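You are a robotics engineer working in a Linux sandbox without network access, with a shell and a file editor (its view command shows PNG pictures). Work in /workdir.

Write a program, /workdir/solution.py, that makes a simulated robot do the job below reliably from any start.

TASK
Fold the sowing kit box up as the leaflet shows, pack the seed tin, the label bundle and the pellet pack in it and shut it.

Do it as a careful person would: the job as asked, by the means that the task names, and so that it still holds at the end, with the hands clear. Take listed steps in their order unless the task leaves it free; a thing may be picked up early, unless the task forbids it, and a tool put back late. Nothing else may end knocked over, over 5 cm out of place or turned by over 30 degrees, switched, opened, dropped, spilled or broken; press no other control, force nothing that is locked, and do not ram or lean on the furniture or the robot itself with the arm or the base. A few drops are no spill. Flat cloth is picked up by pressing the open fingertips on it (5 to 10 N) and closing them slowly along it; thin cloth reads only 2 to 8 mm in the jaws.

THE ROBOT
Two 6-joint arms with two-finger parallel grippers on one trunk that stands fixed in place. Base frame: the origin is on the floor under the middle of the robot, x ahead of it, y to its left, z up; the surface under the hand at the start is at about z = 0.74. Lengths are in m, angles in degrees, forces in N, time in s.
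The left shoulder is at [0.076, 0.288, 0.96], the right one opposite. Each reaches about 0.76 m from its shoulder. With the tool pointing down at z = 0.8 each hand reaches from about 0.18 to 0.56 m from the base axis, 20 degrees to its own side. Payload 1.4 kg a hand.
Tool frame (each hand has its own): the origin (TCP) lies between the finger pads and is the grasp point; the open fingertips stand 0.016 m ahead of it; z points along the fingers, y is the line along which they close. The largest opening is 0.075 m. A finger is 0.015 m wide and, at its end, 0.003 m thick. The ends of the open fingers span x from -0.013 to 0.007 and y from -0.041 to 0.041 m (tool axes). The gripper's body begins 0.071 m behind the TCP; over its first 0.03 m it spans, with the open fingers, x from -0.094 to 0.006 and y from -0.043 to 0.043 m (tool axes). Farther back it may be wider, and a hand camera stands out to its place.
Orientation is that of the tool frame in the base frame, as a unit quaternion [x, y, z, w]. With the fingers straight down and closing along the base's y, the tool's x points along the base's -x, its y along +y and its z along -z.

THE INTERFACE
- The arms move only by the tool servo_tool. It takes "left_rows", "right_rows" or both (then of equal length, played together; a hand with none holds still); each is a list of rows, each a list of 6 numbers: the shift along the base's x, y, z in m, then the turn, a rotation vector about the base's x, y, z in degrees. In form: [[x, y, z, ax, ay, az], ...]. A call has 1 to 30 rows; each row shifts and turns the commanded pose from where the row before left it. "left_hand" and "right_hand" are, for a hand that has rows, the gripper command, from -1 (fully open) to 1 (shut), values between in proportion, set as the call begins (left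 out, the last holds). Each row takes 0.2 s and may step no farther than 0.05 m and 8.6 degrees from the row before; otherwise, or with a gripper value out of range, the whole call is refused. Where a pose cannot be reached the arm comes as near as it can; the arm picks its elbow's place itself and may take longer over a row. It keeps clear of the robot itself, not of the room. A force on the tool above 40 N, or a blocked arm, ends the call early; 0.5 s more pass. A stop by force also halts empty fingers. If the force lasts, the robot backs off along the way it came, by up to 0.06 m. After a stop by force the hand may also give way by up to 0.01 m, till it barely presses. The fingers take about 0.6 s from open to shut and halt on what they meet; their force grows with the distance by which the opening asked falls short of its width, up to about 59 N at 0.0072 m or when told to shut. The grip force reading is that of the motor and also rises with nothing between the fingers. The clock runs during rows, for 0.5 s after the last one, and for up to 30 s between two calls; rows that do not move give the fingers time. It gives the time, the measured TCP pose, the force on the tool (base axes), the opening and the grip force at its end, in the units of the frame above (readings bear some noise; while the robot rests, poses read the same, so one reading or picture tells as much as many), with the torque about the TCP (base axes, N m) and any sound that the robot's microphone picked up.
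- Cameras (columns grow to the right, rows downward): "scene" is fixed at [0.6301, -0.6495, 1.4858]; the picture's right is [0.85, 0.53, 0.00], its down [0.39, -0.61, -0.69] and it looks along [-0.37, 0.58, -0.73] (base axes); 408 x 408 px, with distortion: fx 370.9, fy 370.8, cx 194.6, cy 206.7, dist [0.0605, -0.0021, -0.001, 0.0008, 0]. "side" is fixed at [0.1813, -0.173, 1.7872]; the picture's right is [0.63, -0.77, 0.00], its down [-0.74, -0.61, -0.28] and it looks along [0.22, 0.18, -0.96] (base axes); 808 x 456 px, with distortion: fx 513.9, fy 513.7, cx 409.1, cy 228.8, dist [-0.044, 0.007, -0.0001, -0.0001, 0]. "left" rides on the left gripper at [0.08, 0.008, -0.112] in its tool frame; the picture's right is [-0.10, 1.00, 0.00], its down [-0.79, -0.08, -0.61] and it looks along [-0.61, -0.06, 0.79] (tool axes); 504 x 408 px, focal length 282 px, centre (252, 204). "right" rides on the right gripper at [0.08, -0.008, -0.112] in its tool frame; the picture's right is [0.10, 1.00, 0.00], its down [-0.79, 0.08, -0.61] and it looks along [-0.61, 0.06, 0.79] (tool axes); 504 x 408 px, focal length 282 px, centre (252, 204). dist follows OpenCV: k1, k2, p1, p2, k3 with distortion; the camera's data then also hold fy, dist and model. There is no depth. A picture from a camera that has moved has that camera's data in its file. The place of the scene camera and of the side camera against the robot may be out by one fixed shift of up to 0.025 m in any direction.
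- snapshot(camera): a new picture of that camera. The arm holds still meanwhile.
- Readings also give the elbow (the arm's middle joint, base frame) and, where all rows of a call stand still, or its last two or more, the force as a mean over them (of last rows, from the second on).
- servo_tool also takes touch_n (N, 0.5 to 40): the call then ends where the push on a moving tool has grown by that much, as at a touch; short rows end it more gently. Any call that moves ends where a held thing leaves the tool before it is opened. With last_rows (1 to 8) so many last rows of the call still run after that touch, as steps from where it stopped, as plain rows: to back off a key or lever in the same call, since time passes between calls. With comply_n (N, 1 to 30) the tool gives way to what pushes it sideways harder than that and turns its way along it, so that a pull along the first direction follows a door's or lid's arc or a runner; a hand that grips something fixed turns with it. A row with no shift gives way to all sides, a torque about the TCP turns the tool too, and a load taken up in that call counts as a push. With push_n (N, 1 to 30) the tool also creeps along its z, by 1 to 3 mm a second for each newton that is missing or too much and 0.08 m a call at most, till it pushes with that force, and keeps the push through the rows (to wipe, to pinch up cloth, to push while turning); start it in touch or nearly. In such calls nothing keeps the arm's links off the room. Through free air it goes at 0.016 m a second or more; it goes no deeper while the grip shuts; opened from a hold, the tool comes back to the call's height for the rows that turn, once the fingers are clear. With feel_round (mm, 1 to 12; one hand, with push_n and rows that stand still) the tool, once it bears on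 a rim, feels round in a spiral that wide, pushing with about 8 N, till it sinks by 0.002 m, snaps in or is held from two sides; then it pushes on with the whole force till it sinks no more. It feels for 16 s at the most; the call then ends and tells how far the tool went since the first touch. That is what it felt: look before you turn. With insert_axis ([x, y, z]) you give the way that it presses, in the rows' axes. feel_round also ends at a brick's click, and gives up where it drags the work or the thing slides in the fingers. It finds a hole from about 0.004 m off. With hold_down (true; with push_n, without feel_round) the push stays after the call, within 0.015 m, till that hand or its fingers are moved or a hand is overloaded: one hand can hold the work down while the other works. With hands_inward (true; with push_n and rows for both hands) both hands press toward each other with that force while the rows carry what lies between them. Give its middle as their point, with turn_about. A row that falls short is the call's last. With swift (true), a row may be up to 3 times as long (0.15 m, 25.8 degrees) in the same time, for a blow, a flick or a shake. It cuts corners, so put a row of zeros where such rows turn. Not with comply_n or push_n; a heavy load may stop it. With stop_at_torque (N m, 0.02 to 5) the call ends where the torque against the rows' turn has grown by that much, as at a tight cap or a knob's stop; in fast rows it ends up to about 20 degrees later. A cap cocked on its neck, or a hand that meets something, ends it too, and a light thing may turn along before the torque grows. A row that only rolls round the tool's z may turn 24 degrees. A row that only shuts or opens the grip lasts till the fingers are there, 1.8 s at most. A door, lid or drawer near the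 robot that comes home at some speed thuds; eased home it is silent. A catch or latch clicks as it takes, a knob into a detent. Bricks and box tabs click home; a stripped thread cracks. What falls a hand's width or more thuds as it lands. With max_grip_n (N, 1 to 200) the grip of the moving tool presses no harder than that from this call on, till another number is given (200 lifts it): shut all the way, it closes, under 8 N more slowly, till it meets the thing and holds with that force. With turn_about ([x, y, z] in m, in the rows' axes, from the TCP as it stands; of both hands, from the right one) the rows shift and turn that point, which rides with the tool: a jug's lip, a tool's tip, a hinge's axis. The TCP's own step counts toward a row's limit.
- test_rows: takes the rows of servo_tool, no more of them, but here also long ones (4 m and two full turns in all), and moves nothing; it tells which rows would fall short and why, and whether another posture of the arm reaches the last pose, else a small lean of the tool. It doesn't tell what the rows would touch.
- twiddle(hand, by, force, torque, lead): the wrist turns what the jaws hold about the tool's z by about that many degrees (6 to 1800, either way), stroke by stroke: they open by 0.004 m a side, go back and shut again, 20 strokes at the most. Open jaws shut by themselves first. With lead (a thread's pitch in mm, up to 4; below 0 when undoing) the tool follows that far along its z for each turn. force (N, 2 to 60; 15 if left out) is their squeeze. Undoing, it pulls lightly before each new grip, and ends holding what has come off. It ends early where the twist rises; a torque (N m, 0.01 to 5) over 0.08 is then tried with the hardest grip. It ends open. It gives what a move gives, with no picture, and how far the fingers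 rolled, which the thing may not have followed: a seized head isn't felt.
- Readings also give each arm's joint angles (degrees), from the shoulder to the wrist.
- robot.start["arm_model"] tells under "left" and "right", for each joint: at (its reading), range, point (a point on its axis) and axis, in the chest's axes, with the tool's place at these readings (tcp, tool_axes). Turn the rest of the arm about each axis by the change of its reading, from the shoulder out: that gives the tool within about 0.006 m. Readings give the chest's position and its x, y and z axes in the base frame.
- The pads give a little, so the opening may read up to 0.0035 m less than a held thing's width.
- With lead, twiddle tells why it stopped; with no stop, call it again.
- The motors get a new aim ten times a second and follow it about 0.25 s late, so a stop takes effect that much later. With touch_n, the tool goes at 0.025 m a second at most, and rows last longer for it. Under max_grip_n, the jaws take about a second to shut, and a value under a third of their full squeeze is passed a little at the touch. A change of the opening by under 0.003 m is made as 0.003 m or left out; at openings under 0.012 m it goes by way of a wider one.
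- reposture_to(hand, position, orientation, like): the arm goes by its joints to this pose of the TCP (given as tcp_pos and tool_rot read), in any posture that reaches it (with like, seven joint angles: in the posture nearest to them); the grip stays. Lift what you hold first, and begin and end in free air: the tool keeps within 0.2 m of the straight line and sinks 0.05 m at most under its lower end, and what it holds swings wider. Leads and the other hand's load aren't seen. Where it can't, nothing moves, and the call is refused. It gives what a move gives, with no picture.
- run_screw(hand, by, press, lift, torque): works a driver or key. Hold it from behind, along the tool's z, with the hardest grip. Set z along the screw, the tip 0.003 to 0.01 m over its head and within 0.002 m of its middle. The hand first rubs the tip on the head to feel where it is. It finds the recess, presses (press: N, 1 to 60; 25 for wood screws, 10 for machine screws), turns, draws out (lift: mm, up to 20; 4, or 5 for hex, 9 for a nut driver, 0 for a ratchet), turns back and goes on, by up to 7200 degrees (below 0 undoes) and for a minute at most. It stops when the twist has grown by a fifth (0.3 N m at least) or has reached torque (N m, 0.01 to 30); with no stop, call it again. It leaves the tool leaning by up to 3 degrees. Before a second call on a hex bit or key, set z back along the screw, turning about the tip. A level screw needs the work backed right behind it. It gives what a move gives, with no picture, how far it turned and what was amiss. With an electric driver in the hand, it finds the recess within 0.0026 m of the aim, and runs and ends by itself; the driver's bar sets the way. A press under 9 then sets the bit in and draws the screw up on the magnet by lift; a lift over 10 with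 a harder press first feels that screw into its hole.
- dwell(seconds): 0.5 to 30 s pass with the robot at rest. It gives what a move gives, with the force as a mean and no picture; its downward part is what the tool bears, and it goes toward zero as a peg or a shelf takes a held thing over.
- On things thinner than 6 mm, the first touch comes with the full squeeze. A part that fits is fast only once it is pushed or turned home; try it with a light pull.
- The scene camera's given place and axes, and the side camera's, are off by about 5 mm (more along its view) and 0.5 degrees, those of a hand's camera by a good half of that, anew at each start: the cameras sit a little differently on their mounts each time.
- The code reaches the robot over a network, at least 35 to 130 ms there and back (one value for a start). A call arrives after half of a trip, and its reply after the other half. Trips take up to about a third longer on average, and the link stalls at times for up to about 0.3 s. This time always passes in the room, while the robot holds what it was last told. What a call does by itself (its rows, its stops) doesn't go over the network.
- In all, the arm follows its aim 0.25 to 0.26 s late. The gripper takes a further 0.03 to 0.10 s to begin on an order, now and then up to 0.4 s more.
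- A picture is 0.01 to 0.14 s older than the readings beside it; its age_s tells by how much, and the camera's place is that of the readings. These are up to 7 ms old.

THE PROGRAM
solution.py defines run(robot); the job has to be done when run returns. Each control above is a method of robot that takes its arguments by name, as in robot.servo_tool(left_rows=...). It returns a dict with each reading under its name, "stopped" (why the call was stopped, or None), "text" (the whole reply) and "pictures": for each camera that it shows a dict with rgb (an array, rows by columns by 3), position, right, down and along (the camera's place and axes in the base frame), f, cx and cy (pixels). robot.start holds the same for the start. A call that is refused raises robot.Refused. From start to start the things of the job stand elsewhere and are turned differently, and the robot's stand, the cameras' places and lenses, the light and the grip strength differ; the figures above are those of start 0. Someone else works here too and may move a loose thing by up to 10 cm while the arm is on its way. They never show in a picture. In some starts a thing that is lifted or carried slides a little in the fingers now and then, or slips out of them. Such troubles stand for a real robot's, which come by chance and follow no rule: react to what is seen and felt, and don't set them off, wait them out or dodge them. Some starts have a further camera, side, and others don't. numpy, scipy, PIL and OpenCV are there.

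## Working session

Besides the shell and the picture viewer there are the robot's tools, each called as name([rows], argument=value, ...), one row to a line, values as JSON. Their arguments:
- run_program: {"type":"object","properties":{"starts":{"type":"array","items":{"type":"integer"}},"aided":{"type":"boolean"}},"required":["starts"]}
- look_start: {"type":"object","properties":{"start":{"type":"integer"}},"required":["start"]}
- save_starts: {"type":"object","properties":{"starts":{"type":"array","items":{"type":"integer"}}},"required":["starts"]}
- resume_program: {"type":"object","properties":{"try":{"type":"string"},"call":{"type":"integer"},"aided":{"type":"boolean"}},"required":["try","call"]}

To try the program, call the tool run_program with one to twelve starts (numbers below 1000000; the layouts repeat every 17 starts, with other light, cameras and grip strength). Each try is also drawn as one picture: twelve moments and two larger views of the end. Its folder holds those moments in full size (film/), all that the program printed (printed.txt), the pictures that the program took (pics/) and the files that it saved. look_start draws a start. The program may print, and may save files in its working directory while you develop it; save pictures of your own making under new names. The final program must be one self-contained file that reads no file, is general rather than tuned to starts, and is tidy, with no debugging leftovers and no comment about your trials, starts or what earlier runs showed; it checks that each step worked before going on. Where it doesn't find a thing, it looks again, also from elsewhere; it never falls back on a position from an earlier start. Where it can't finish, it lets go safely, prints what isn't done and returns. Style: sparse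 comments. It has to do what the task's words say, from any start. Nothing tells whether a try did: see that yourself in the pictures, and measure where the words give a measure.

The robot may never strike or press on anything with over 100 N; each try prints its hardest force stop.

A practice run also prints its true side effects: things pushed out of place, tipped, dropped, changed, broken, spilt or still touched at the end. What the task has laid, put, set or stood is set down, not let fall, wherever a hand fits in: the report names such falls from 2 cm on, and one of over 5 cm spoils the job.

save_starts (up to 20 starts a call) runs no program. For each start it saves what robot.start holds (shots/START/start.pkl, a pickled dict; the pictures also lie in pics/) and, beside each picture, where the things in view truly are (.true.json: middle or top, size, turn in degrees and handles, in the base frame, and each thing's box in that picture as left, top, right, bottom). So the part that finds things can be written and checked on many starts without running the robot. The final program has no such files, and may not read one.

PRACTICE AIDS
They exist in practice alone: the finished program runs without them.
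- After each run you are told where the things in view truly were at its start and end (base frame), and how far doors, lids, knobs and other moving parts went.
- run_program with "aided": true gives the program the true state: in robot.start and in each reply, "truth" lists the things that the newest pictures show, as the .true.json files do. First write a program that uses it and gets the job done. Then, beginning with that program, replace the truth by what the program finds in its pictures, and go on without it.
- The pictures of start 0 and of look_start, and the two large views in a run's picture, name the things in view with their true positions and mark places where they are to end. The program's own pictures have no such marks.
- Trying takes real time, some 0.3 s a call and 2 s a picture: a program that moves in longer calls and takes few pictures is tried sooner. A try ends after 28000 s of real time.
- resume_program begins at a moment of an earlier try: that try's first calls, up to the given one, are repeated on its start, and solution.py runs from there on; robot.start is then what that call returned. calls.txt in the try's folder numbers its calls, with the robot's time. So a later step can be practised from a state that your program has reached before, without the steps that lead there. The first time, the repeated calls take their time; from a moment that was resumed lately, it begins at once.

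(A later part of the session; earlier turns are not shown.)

run_program(starts=[0,6,13,16,8], aided=true)

```text
start 0: the program ran to its end; ended at 613 s after 311 calls; force stops 0; side effects: none; picture: runs/064_start0/film.png
truly, at the start (base frame, m): sowing kit box middle [0.406, 0.093, 0.741], turned 16.0 degrees; seed tin middle [0.613, -0.158, 0.75], turned 118.0 degrees; sowing kit box inside top [0.406, 0.094, 0.743], turned 16.0 degrees; label bundle middle [0.431, -0.2, 0.749], turned -17.0 degrees; pellet pack middle [0.342, -0.332, 0.75], turned -178.0 degrees; sowing kit box left side middle [0.305, 0.063, 0.741], turned to -0.0 degrees (shut 90.0, open 0.0); sowing kit box left back ear middle [0.277, 0.159, 0.741], turned to 0.0 degrees (shut 90.0, open 0.0); sowing kit box left front ear middle [0.334, -0.036, 0.741], turned to -0.0 degrees (shut 90.0, open 0.0); sowing kit box back wall middle [0.378, 0.189, 0.741], turned to -0.0 degrees (shut 90.0, open 0.0); sowing kit box front wall middle [0.435, -0.004, 0.741], turned to -0.0 degrees (shut 90.0, open 0.0); sowing kit box wall top middle [0.442, -0.03, 0.741], turned to -0.0 degrees (shut 90.0, open 0.0); sowing kit box inner wall middle [0.45, -0.056, 0.741], turned to 0.0 degrees (shut 90.0, open 0.0); sowing kit box right side middle [0.508, 0.122, 0.741], turned to -0.0 degrees (shut 90.0, open 0.0); sowing kit box left lid wing middle [0.258, 0.257, 0.741], turned to 0.0 degrees (shut 90.0, open 0.0); sowing kit box lid middle [0.351, 0.281, 0.741], turned to 0.0 degrees (shut 90.0, open 0.0); sowing kit box right back ear middle [0.479, 0.218, 0.741], turned to 0.0 degrees (shut 90.0, open 0.0)
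truly, at the end (base frame, m): sowing kit box middle [0.387, -0.026, 0.742], turned 0.0 degrees; seed tin middle [0.613, -0.158, 0.75], turned 118.0 degrees; sowing kit box inside top [0.387, -0.024, 0.743], turned 0.0 degrees; label bundle middle [0.447, -0.276, 0.749], turned 0.0 degrees; pellet pack middle [0.342, -0.332, 0.75], turned -178.0 degrees; sowing kit box lid flap middle [0.387, 0.26, 0.748], turned to 20.6 degrees (shut 90.0, open 0.0); sowing kit box lid middle [0.387, 0.17, 0.742], turned to -0.0 degrees (shut 90.0, open 0.0); sowing kit box right lid wing middle [0.481, 0.173, 0.748], turned to 22.3 degrees (shut 90.0, open 0.0); sowing kit box left lid wing middle [0.292, 0.173, 0.747], turned to 18.3 degrees (shut 90.0, open 0.0); sowing kit box back wall middle [0.387, 0.075, 0.742], turned to 0.0 degrees (shut 90.0, open 0.0); sowing kit box right back ear middle [0.491, 0.074, 0.75], turned to 0.2 degrees (shut 90.0, open 0.0); sowing kit box left back ear middle [0.282, 0.074, 0.748], turned to 0.2 degrees (shut 90.0, open 0.0); leaflet middle [0.672, 0.172, 0.873], turned -79.0 degrees; sowing kit box inner wall middle [0.387, -0.18, 0.749], turned to 18.3 degrees (shut 90.0, open 0.0); sowing kit box right side middle [0.491, -0.026, 0.75], turned to 20.2 degrees (shut 90.0, open 0.0); sowing kit box left side middle [0.282, -0.026, 0.748], turned to 16.7 degrees (shut 90.0, open 0.0)
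truly, parts that move: sowing kit box left side turns from 90 (shut) to 0 (open) degrees: -0 at the start, -0 to 44.2 on the way, 16.7 at the end; sowing kit box left back ear turns from 90 (shut) to 0 (open) degrees: 0 at the start, 0 to 0.3 on the way, 0.2 at the end; sowing kit box left front ear turns from 90 (shut) to 0 (open) degrees: -0 at the start, -0 to 0.1 on the way, -0 at the end; sowing kit box back wall turns from 90 (shut) to 0 (open) degrees: -0 at the start, -0.1 to 0.1 on the way, 0 at the end; sowing kit box front wall turns from 90 (shut) to 0 (open) degrees: -0 at the start, -0.3 to 0.8 on the way, 0 at the end; sowing kit box wall top turns from 90 (shut) to 0 (open) degrees: -0 at the start, -0.7 to 2.8 on the way, 1 at the end; sowing kit box inner wall turns from 90 (shut) to 0 (open) degrees: 0 at the start, 0 to 46.6 on the way, 18.3 at the end; sowing kit box right side turns from 90 (shut) to 0 (open) degrees: -0 at the start, -0 to 50.2 on the way, 20.2 at the end

start 6: the program ran to its end; ended at 628 s after 316 calls; force stops 1, the hardest at 40 N; side effects: none; picture: runs/064_start6/film.png
truly, at the start (base frame, m): sowing kit box middle [0.45, 0.149, 0.741], turned -21.0 degrees; seed tin middle [0.719, -0.104, 0.75], turned 8.0 degrees; sowing kit box inside top [0.451, 0.15, 0.743], turned -21.0 degrees; label bundle middle [0.641, -0.238, 0.749], turned 179.0 degrees; pellet pack middle [0.483, -0.146, 0.75], turned -46.0 degrees; sowing kit box left front ear middle [0.315, 0.09, 0.741], turned to -0.0 degrees (shut 90.0, open 0.0); sowing kit box left side middle [0.351, 0.186, 0.741], turned to -0.0 degrees (shut 90.0, open 0.0); sowing kit box front wall middle [0.415, 0.054, 0.741], turned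 to -0.0 degrees (shut 90.0, open 0.0); sowing kit box inner wall middle [0.396, 0.003, 0.741], turned to 0.0 degrees (shut 90.0, open 0.0); sowing kit box wall top middle [0.405, 0.029, 0.741], turned to -0.0 degrees (shut 90.0, open 0.0); sowing kit box left back ear middle [0.387, 0.279, 0.741], turned to 0.0 degrees (shut 90.0, open 0.0); sowing kit box right front ear middle [0.513, 0.016, 0.741], turned to -0.0 degrees (shut 90.0, open 0.0); sowing kit box back wall middle [0.486, 0.243, 0.741], turned to -0.0 degrees (shut 90.0, open 0.0); sowing kit box right side middle [0.549, 0.111, 0.741], turned to -0.0 degrees (shut 90.0, open 0.0); sowing kit box left lid wing middle [0.431, 0.369, 0.741], turned to 0.0 degrees (shut 90.0, open 0.0); sowing kit box right back ear middle [0.584, 0.205, 0.741], turned to 0.0 degrees (shut 90.0, open 0.0)
truly, at the end (base frame, m): sowing kit box middle [0.419, -0.02, 0.742], turned 3.0 degrees; seed tin middle [0.719, -0.104, 0.75], turned 8.0 degrees; sowing kit box inside top [0.419, -0.018, 0.743], turned 3.0 degrees; label bundle middle [0.641, -0.238, 0.749], turned 179.0 degrees; pellet pack middle [0.456, -0.299, 0.75], turned -1.0 degrees; sowing kit box lid flap middle [0.404, 0.266, 0.749], turned to 21.3 degrees (shut 90.0, open 0.0); sowing kit box lid middle [0.409, 0.176, 0.742], turned to -0.0 degrees (shut 90.0, open 0.0); sowing kit box right lid wing middle [0.502, 0.184, 0.749], turned to 23.1 degrees (shut 90.0, open 0.0); sowing kit box left lid wing middle [0.314, 0.174, 0.747], turned to 18.3 degrees (shut 90.0, open 0.0); sowing kit box back wall middle [0.414, 0.081, 0.742], turned to -0.0 degrees (shut 90.0, open 0.0); sowing kit box right back ear middle [0.519, 0.086, 0.745], turned to 0.3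 degrees (shut 90.0, open 0.0); sowing kit box left back ear middle [0.308, 0.075, 0.742], turned to 0.3 degrees (shut 90.0, open 0.0); sowing kit box inner wall middle [0.427, -0.173, 0.75], turned to 20.4 degrees (shut 90.0, open 0.0); sowing kit box right side middle [0.524, -0.015, 0.745], turned to 7.8 degrees (shut 90.0, open 0.0); sowing kit box left side middle [0.313, -0.025, 0.742], turned to 0.2 degrees (shut 90.0, open 0.0); sowing kit box wall top middle [0.425, -0.148, 0.742], turned to -0.0 degrees (shut 90.0, open 0.0)
truly, parts that move: sowing kit box left front ear turns from 90 (shut) to 0 (open) degrees: -0 at the start, -0 to 0.3 on the way, 0.3 at the end; sowing kit box left side turns from 90 (shut) to 0 (open) degrees: -0 at the start, -0 to 13.1 on the way, 0.2 at the end; sowing kit box front wall turns from 90 (shut) to 0 (open) degrees: -0 at the start, -0.5 to 0.2 on the way, 0 at the end; sowing kit box inner wall turns from 90 (shut) to 0 (open) degrees: 0 at the start, 0 to 48.6 on the way, 20.4 at the end; sowing kit box wall top turns from 90 (shut) to 0 (open) degrees: -0 at the start, -0.8 to 2.7 on the way, -0 at the end; sowing kit box left back ear turns from 90 (shut) to 0 (open) degrees: 0 at the start, 0 to 0.4 on the way, 0.3 at the end; sowing kit box right front ear turns from 90 (shut) to 0 (open) degrees: -0 at the start, -0 to 0.2 on the way, 0.2 at the end; sowing kit box back wall turns from 90 (shut) to 0 (open) degrees: -0 at the start, -0.2 to 0.1 on the way, -0 at the end

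start 13: the program ran to its end; ended at 559 s after 278 calls; force stops 0; side effects: none; picture: runs/064_start13/film.png
truly, at the start (base frame, m): sowing kit box middle [0.459, 0.148, 0.741], turned 18.0 degrees; seed tin middle [0.531, -0.086, 0.75], turned 12.0 degrees; sowing kit box inside top [0.459, 0.15, 0.743], turned 18.0 degrees; label bundle middle [0.753, -0.137, 0.749], turned -131.0 degrees; pellet pack middle [0.559, -0.287, 0.75], turned -12.0 degrees; sowing kit box left side middle [0.359, 0.115, 0.741], turned to 0.0 degrees (shut 90.0, open 0.0); sowing kit box left back ear middle [0.327, 0.21, 0.741], turned to 0.0 degrees (shut 90.0, open 0.0); sowing kit box left front ear middle [0.391, 0.018, 0.741], turned to -0.0 degrees (shut 90.0, open 0.0); sowing kit box back wall middle [0.427, 0.244, 0.741], turned to -0.0 degrees (shut 90.0, open 0.0); sowing kit box left lid wing middle [0.306, 0.307, 0.741], turned to 0.0 degrees (shut 90.0, open 0.0); sowing kit box front wall middle [0.491, 0.053, 0.741], turned to -0.0 degrees (shut 90.0, open 0.0); sowing kit box wall top middle [0.5, 0.027, 0.741], turned to -0.0 degrees (shut 90.0, open 0.0); sowing kit box lid middle [0.397, 0.335, 0.741], turned to -0.0 degrees (shut 90.0, open 0.0); sowing kit box inner wall middle [0.508, 0.001, 0.741], turned to 0.0 degrees (shut 90.0, open 0.0); sowing kit box right side middle [0.559, 0.182, 0.741], turned to -0.0 degrees (shut 90.0, open 0.0); sowing kit box right back ear middle [0.528, 0.277, 0.741], turned to 0.0 degrees (shut 90.0, open 0.0)
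truly, at the end (base frame, m): sowing kit box middle [0.415, -0.062, 0.742], turned 0.0 degrees; seed tin middle [0.438, -0.3, 0.75], turned 16.0 degrees; sowing kit box inside top [0.415, -0.06, 0.743], turned 0.0 degrees; label bundle middle [0.753, -0.137, 0.749], turned -131.0 degrees; pellet pack middle [0.559, -0.287, 0.75], turned -12.0 degrees; sowing kit box lid flap middle [0.413, 0.224, 0.749], turned to 22.3 degrees (shut 90.0, open 0.0); sowing kit box lid middle [0.413, 0.135, 0.742], turned to 0.0 degrees (shut 90.0, open 0.0); sowing kit box right lid wing middle [0.507, 0.138, 0.75], turned to 27.2 degrees (shut 90.0, open 0.0); sowing kit box left lid wing middle [0.318, 0.137, 0.743], turned to 4.0 degrees (shut 90.0, open 0.0); sowing kit box back wall middle [0.414, 0.039, 0.742], turned to -0.0 degrees (shut 90.0, open 0.0); sowing kit box right back ear middle [0.52, 0.039, 0.743], turned to 0.3 degrees (shut 90.0, open 0.0); sowing kit box left back ear middle [0.309, 0.038, 0.742], turned to 0.2 degrees (shut 90.0, open 0.0); sowing kit box inner wall middle [0.416, -0.217, 0.743], turned to 1.1 degrees (shut 90.0, open 0.0); sowing kit box right side middle [0.521, -0.061, 0.742], turned to 2.2 degrees (shut 90.0, open 0.0); sowing kit box left side middle [0.309, -0.062, 0.742], turned to 0.0 degrees (shut 90.0, open 0.0); sowing kit box wall top middle [0.416, -0.19, 0.742], turned to 1.0 degrees (shut 90.0, open 0.0)
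truly, parts that move: sowing kit box left side turns from 90 (shut) to 0 (open) degrees: 0 at the start, 0 to 0.6 on the way, 0 at the end; sowing kit box left back ear turns from 90 (shut) to 0 (open) degrees: 0 at the start, 0 to 0.2 on the way, 0.2 at the end; sowing kit box left front ear turns from 90 (shut) to 0 (open) degrees: -0 at the start, -0 to 0.3 on the way, 0.2 at the end; sowing kit box back wall turns from 90 (shut) to 0 (open) degrees: -0 at the start, -0.2 to 0.1 on the way, -0 at the end; sowing kit box left lid wing turns from 90 (shut) to 0 (open) degrees: 0 at the start, 0 to 15.3 on the way, 4 at the end; sowing kit box front wall turns from 90 (shut) to 0 (open) degrees: -0 at the start, -0.4 to 0.7 on the way, 0.7 at the end; sowing kit box wall top turns from 90 (shut) to 0 (open) degrees: -0 at the start, -0.6 to 1.5 on the way, 1 at the end; sowing kit box lid turns from 90 (shut) to 0 (open) degrees: -0 at the start, -0.1 to 0.1 on the way, 0 at the end

start 16: the program ran to its end; ended at 639 s after 325 calls; force stops 1, the hardest at 40 N; side effects: none; picture: runs/064_start16/film.png
truly, at the start (base frame, m): sowing kit box middle [0.342, 0.128, 0.741], turned 167.0 degrees; seed tin middle [0.546, -0.12, 0.75], turned -90.0 degrees; sowing kit box inside top [0.342, 0.126, 0.743], turned 167.0 degrees; label bundle middle [0.344, -0.275, 0.749], turned 112.0 degrees; pellet pack middle [0.564, -0.232, 0.75], turned 14.0 degrees; sowing kit box right side middle [0.239, 0.152, 0.741], turned to -0.0 degrees (shut 90.0, open 0.0); sowing kit box lid flap middle [0.277, -0.152, 0.741], turned to 0.0 degrees (shut 90.0, open 0.0); sowing kit box left lid wing middle [0.39, -0.088, 0.741], turned to 0.0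 degrees (shut 90.0, open 0.0); sowing kit box back wall middle [0.319, 0.03, 0.741], turned to -0.0 degrees (shut 90.0, open 0.0); sowing kit box right back ear middle [0.217, 0.054, 0.741], turned to 0.0 degrees (shut 90.0, open 0.0); sowing kit box front wall middle [0.365, 0.226, 0.741], turned to -0.0 degrees (shut 90.0, open 0.0); sowing kit box lid middle [0.298, -0.063, 0.741], turned to 0.0 degrees (shut 90.0, open 0.0); sowing kit box left side middle [0.445, 0.104, 0.741], turned to -0.0 degrees (shut 90.0, open 0.0); sowing kit box right front ear middle [0.263, 0.252, 0.741], turned to -0.0 degrees (shut 90.0, open 0.0); sowing kit box wall top middle [0.371, 0.253, 0.741], turned to -0.0 degrees (shut 90.0, open 0.0); sowing kit box left back ear middle [0.422, 0.007, 0.741], turned to 0.0 degrees (shut 90.0, open 0.0)
truly, at the end (base frame, m): sowing kit box middle [0.373, 0.065, 0.742], turned 176.0 degrees; seed tin middle [0.451, -0.339, 0.75], turned -95.0 degrees; sowing kit box inside top [0.373, 0.063, 0.743], turned 176.0 degrees; label bundle middle [0.345, -0.319, 0.749], turned -180.0 degrees; pellet pack middle [0.355, -0.398, 0.75], turned 0.0 degrees; sowing kit box lid flap middle [0.354, -0.221, 0.749], turned to 22.3 degrees (shut 90.0, open 0.0); sowing kit box lid middle [0.36, -0.131, 0.741], turned to -0.0 degrees (shut 90.0, open 0.0); sowing kit box right lid wing middle [0.266, -0.128, 0.748], turned to 22.2 degrees (shut 90.0, open 0.0); sowing kit box left lid wing middle [0.453, -0.14, 0.749], turned to 23.1 degrees (shut 90.0, open 0.0); sowing kit box back wall middle [0.366, -0.036, 0.741], turned to 0.0 degrees (shut 90.0, open 0.0); sowing kit box right back ear middle [0.262, -0.029, 0.749], turned to 0.4 degrees (shut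 90.0, open 0.0); sowing kit box left back ear middle [0.47, -0.042, 0.75], turned to 0.3 degrees (shut 90.0, open 0.0); sowing kit box inner wall middle [0.383, 0.218, 0.749], turned to 18.8 degrees (shut 90.0, open 0.0); sowing kit box right side middle [0.269, 0.071, 0.749], turned to 19.0 degrees (shut 90.0, open 0.0); sowing kit box wall top middle [0.381, 0.193, 0.742], turned to -0.6 degrees (shut 90.0, open 0.0); sowing kit box left side middle [0.477, 0.058, 0.75], turned to 19.4 degrees (shut 90.0, open 0.0)
truly, parts that move: sowing kit box right side turns from 90 (shut) to 0 (open) degrees: -0 at the start, -0 to 46.5 on the way, 19 at the end; sowing kit box lid flap turns from 90 (shut) to 0 (open) degrees: 0 at the start, 0 to 52.8 on the way, 22.3 at the end; sowing kit box left lid wing turns from 90 (shut) to 0 (open) degrees: 0 at the start, 0 to 52.6 on the way, 23.1 at the end; sowing kit box back wall turns from 90 (shut) to 0 (open) degrees: -0 at the start, -0.1 to 0.1 on the way, 0 at the end; sowing kit box right back ear turns from 90 (shut) to 0 (open) degrees: 0 at the start, 0 to 0.5 on the way, 0.4 at the end; sowing kit box front wall turns from 90 (shut) to 0 (open) degrees: -0 at the start, -0.4 to 0.3 on the way, -0.1 at the end; sowing kit box lid turns from 90 (shut) to 0 (open) degrees: 0 at the start, -0.1 to 0.1 on the way, -0 at the end; sowing kit box left side turns from 90 (shut) to 0 (open) degrees: -0 at the start, -0 to 49.9 on the way, 19.4 at the end

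start 8: the program ran to its end; ended at 715 s after 366 calls; force stops 0; side effects: none; picture: runs/064_start8/film.png
truly, at the start (base frame, m): sowing kit box middle [0.313, 0.242, 0.741], turned -22.0 degrees; seed tin middle [0.494, 0.183, 0.75], turned 12.0 degrees; sowing kit box inside top [0.313, 0.244, 0.743], turned -22.0 degrees; label bundle middle [0.395, -0.089, 0.749], turned 75.0 degrees; pellet pack middle [0.293, -0.036, 0.75], turned -24.0 degrees; sowing kit box back wall middle [0.351, 0.336, 0.741], turned to -0.0 degrees (shut 90.0, open 0.0); sowing kit box lid middle [0.387, 0.424, 0.741], turned to 0.0 degrees (shut 90.0, open 0.0); sowing kit box left back ear middle [0.253, 0.375, 0.741], turned to 0.0 degrees (shut 90.0, open 0.0); sowing kit box right back ear middle [0.448, 0.295, 0.741], turned to 0.0 degrees (shut 90.0, open 0.0); sowing kit box left lid wing middle [0.3, 0.463, 0.741], turned to 0.0 degrees (shut 90.0, open 0.0); sowing kit box right lid wing middle [0.476, 0.391, 0.741], turned to 0.0 degrees (shut 90.0, open 0.0); sowing kit box left side middle [0.215, 0.282, 0.741], turned to -0.0 degrees (shut 90.0, open 0.0); sowing kit box right side middle [0.411, 0.202, 0.741], turned to -0.0 degrees (shut 90.0, open 0.0); sowing kit box lid flap middle [0.421, 0.508, 0.741], turned to 0.0 degrees (shut 90.0, open 0.0); sowing kit box front wall middle [0.275, 0.149, 0.741], turned to -0.0 degrees (shut 90.0, open 0.0); sowing kit box left front ear middle [0.176, 0.187, 0.741], turned to -0.0 degrees (shut 90.0, open 0.0)
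truly, at the end (base frame, m): sowing kit box middle [0.385, -0.04, 0.742], turned 1.0 degrees; seed tin middle [0.575, 0.1, 0.75], turned -31.0 degrees; sowing kit box inside top [0.385, -0.038, 0.743], turned 1.0 degrees; label bundle middle [0.389, -0.279, 0.749], turned 0.0 degrees; pellet pack middle [0.263, -0.298, 0.75], turned -3.0 degrees; sowing kit box lid flap middle [0.38, 0.246, 0.749], turned to 22.2 degrees (shut 90.0, open 0.0); sowing kit box lid middle [0.382, 0.157, 0.742], turned to 0.0 degrees (shut 90.0, open 0.0); sowing kit box left lid wing middle [0.287, 0.158, 0.747], turned to 17.5 degrees (shut 90.0, open 0.0); sowing kit box right lid wing middle [0.476, 0.161, 0.748], turned to 21.6 degrees (shut 90.0, open 0.0); sowing kit box back wall middle [0.383, 0.061, 0.742], turned to -0.0 degrees (shut 90.0, open 0.0); sowing kit box left back ear middle [0.278, 0.059, 0.742], turned to 0.1 degrees (shut 90.0, open 0.0); sowing kit box right back ear middle [0.488, 0.062, 0.744], turned to 0.2 degrees (shut 90.0, open 0.0); sowing kit box inner wall middle [0.387, -0.193, 0.75], turned to 18.8 degrees (shut 90.0, open 0.0); leaflet middle [0.664, 0.347, 0.873], turned -83.0 degrees; sowing kit box left side middle [0.279, -0.041, 0.742], turned to 0.1 degrees (shut 90.0, open 0.0); sowing kit box right side middle [0.49, -0.038, 0.744], turned to 5.9 degrees (shut 90.0, open 0.0)
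truly, parts that move: sowing kit box back wall turns from 90 (shut) to 0 (open) degrees: -0 at the start, -0.1 to 0.1 on the way, -0 at the end; sowing kit box lid turns from 90 (shut) to 0 (open) degrees: 0 at the start, -0.1 to 0.1 on the way, 0 at the end; sowing kit box left back ear turns from 90 (shut) to 0 (open) degrees: 0 at the start, 0 to 0.2 on the way, 0.1 at the end; sowing kit box right back ear turns from 90 (shut) to 0 (open) degrees: 0 at the start, 0 to 0.3 on the way, 0.2 at the end; sowing kit box left lid wing turns from 90 (shut) to 0 (open) degrees: 0 at the start, 0 to 45 on the way, 17.5 at the end; sowing kit box right lid wing turns from 90 (shut) to 0 (open) degrees: 0 at the start, 0 to 51.9 on the way, 21.6 at the end; sowing kit box left side turns from 90 (shut) to 0 (open) degrees: -0 at the start, -0 to 14.9 on the way, 0.1 at the end; sowing kit box right side turns from 90 (shut) to 0 (open) degrees: -0 at the start, -0 to 14.7 on the way, 5.9 at the end
```

```bash
cd /workdir && for s in 0 6 13 16 8; do echo == $s; grep -n -E "lift|closed|shut|rolled|TROUBLE|REACH" runs/064_start$s/out.txt | cut -c1-170 | head -80; done | head -150
```

```text
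== 0
18:lift left side right 1 0 12 [-78.5 0.0 3.0]
19:  closed 45.5 0 asked 43.8
20:  shut 44.4 11
21:  rolled 44.4 10 ANGLE 14.2
22:lift left side right 1 0 12 [-78.5 -0.0 3.0]
23:  closed 45.1 9 asked 43.8
24:  shut 45.1 9
25:  rolled 44.8 17 ANGLE 14.1
26:lift left side right 1 0 42 [-78.5 0.0 3.0]
27:  closed 46.2 6 asked 43.8
28:  shut 45.5 14
29:  rolled 43.7 10 ANGLE 44.2
31:lift right side right -1 -10 12 [78.5 -0.0 3.0]
32:  closed 46.2 5 asked 43.8
33:  shut 45.9 17
34:  rolled 45.5 14 ANGLE 15.1
35:lift right side right -1 -10 12 [78.5 -0.0 3.0]
36:  closed 45.9 6 asked 43.8
37:  shut 43.7 15
38:  rolled 43.3 15 ANGLE 14.8
39:lift right side right -1 -10 48 [78.5 -30.0 3.0]
40:  closed 45.9 6 asked 43.8
41:  shut 43.7 16
42:  rolled 43.3 14 ANGLE 50.2
44:lift inner wall right -1 -10 12 [20.0 -128.5 3.0]
45:  closed 42.2 6 asked 41.3
46:  shut 39.6 11
47:  rolled 39.6 11 ANGLE 12.9
48:lift inner wall right -1 0 12 [-20.0 -128.5 3.0]
49:  closed 42.9 9 asked 41.3
50:  shut 42.5 17
51:  rolled 42.2 16 ANGLE 14.0
52:lift inner wall right -1 -10 48 [0.0 -128.5 3.0]
53:  closed 42.5 4 asked 41.3
54:  shut 41.1 10
55:  rolled 41.1 17 ANGLE 49.4
57:lift left lid wing left -1 0 12 [-74.0 211.0 3.0]
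58:  closed 37.7 6 asked 35.7
59:  shut 37.7 17
60:  rolled 37.4 14 ANGLE 15.0
63:lift left lid wing left -1 0 12 [-74.0 211.0 3.0]
64:  closed 37.4 11 asked 35.7
65:  shut 37.4 10
66:  rolled 37.0 16 ANGLE 15.2
67:lift left lid wing left -1 0 42 [-74.0 211.0 3.0]
68:  closed 37.0 5 asked 35.7
69:  shut 36.6 16
70:  rolled 36.6 14 ANGLE 46.6
72:lift right lid wing left 1 0 12 [74.0 211.0 3.0]
73:  closed 38.1 16 asked 35.7
74:  shut 38.1 16
75:  rolled 37.7 13 ANGLE 15.8
76:lift right lid wing left 1 10 12 [74.0 211.0 3.0]
77:  closed 37.7 10 asked 35.7
78:  shut 37.7 10
79:  rolled 37.4 15 ANGLE 15.3
80:lift right lid wing left 1 0 48 [74.0 211.0 3.0]
81:  closed 38.1 16 asked 35.7
82:  shut 38.1 16
83:  rolled 36.3 14 ANGLE 53.1
85:lift lid flap left 1 0 12 [20.0 264.6 3.0]
86:  closed 39.2 8 asked 37.5
87:  shut 38.9 16
88:  rolled 38.5 12 ANGLE 13.8
89:lift lid flap left 1 0 12 [0.0 264.6 3.0]
90:  closed 40.0 5 asked 37.5
91:  shut 38.9 11
92:  rolled 38.1 16 ANGLE 13.6
93:lift lid flap left 1 0 48 [0.0 264.6 3.0]
94:  closed 40.3 16 asked 37.5
95:  shut 40.0 14
96:  rolled 36.3 12 ANGLE 50.1
== 6
18:lift left side right 1 20 12 [-78.5 -30.0 3.0]
19:  closed 46.4 0 asked 43.8
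20:  shut 42.5 9
21:  rolled 41.8 13 ANGLE 13.1
23:TROUBLE stopped in row 2 (right hand): the force on the tool passed its limit at 40 N (the readings are from after the stop); the commanded pose is now the measured on
24:lift left side right 1 20 12 [-78.5 -30.0 3.0]
25:  closed 60.3 20 asked 43.8
26:  shut 59.9 17
27:  rolled 19.3 0 ANGLE 0.1
28:lift left side right 1 20 42 [-78.5 0.0 3.0]
29:  closed 56.3 18 asked 43.8
30:  shut 55.6 14
31:  rolled 0.0 34 ANGLE 0.3
33:lift right side right -1 -20 12 [78.5 -30.0 3.0]
34:  closed 46.3 7 asked 43.8
35:  shut 46.1 16
36:  rolled 45.5 14 ANGLE 15.0
37:lift right side right -1 -20 12 [78.5 -30.0 3.0]
38:  closed 46.6 14 asked 43.8
39:  shut 46.6 13
40:  rolled 46.3 11 ANGLE 15.1
41:lift right side right -1 -20 48 [78.5 -30.0 3.0]
42:  closed 46.4 14 asked 43.8
43:  shut 46.4 14
44:  rolled 20.9 0 ANGLE 6.5
46:lift inner wall right -1 -10 12 [-20.0 -128.5 3.0]
47:  closed 43.9 17 asked 41.3
48:  shut 43.9 17
49:  rolled 43.6 15 ANGLE 15.3
50:lift inner wall right -1 -10 12 [0.0 -128.5 3.0]
51:  closed 44.6 16 asked 41.3
52:  shut 44.5 16
53:  rolled 44.1 13 ANGLE 15.1
54:lift inner wall right -1 -10 48 [-0.0 -128.5 3.0]
55:  closed 44.3 16 asked 41.3
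56:  shut 44.3 16
57:  rolled 42.1 13 ANGLE 51.3
59:lift left lid wing left 1 -10 12 [-74.0 211.0 3.0]
60:  closed 48.6 20 asked 35.7
61:  shut 34.9 11
62:  rolled 34.7 10 ANGLE 13.4
65:lift left lid wing left 1 -20 12 [-74.0 211.0 3.0]
66:  closed 36.7 0 asked 35.7
67:  shut 35.6 12
68:  rolled 35.6 11 ANGLE 12.9
69:lift left lid wing left 1 -20 42 [-74.0 211.0 3.0]
70:  closed 38.5 15 asked 35.7
71:  shut 38.3 14
72:  rolled 36.2 10 ANGLE 45.0
74:lift right lid wing left 1 20 12 [74.0 211.0 3.0]
75:  closed 37.6 13 asked 35.7
76:  shut 37.6 13
77:  rolled 37.3 11 ANGLE 15.5
78:lift right lid wing left -1 0 12 [74.0 211.0 3.0]
79:  closed 38.9 17 asked 35.7
80:  shut 38.7 16
81:  rolled 38.2 13 ANGLE 16.3
82:lift right lid wing left -1 0 48 [74.0 211.0 3.0]
83:  closed 38.2 15 asked 35.7
84:  shut 38.2 14
85:  rolled 34.4 10 ANGLE 52.3
87:lift lid flap left 1 0 12 [-20.0 264.6 3.0]
88:  closed 40.1 14 asked 37.5
89:  shut 40.1 14
90:  rolled 39.8 11 ANGLE 15.3
91:lift lid flap left 1 10 12 [20.0 264.6 3.0]
92:  closed 39.8 13 asked 37.5
93:  shut 39.6 12
94:  rolled 39.1 10 ANGLE 14.3
95:lift lid flap left 1 10 48 [-0.0 264.6 3.0]
96:  closed 39.4 13 asked 37.5
97:  shut 38.7 9
98:  rolled 36.2 11 ANGLE 51.7
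== 13
18:lift left side right 1 30 12 [-78.5 -0.0 3.0]
19:  closed 44.4 0 asked 43.8
```

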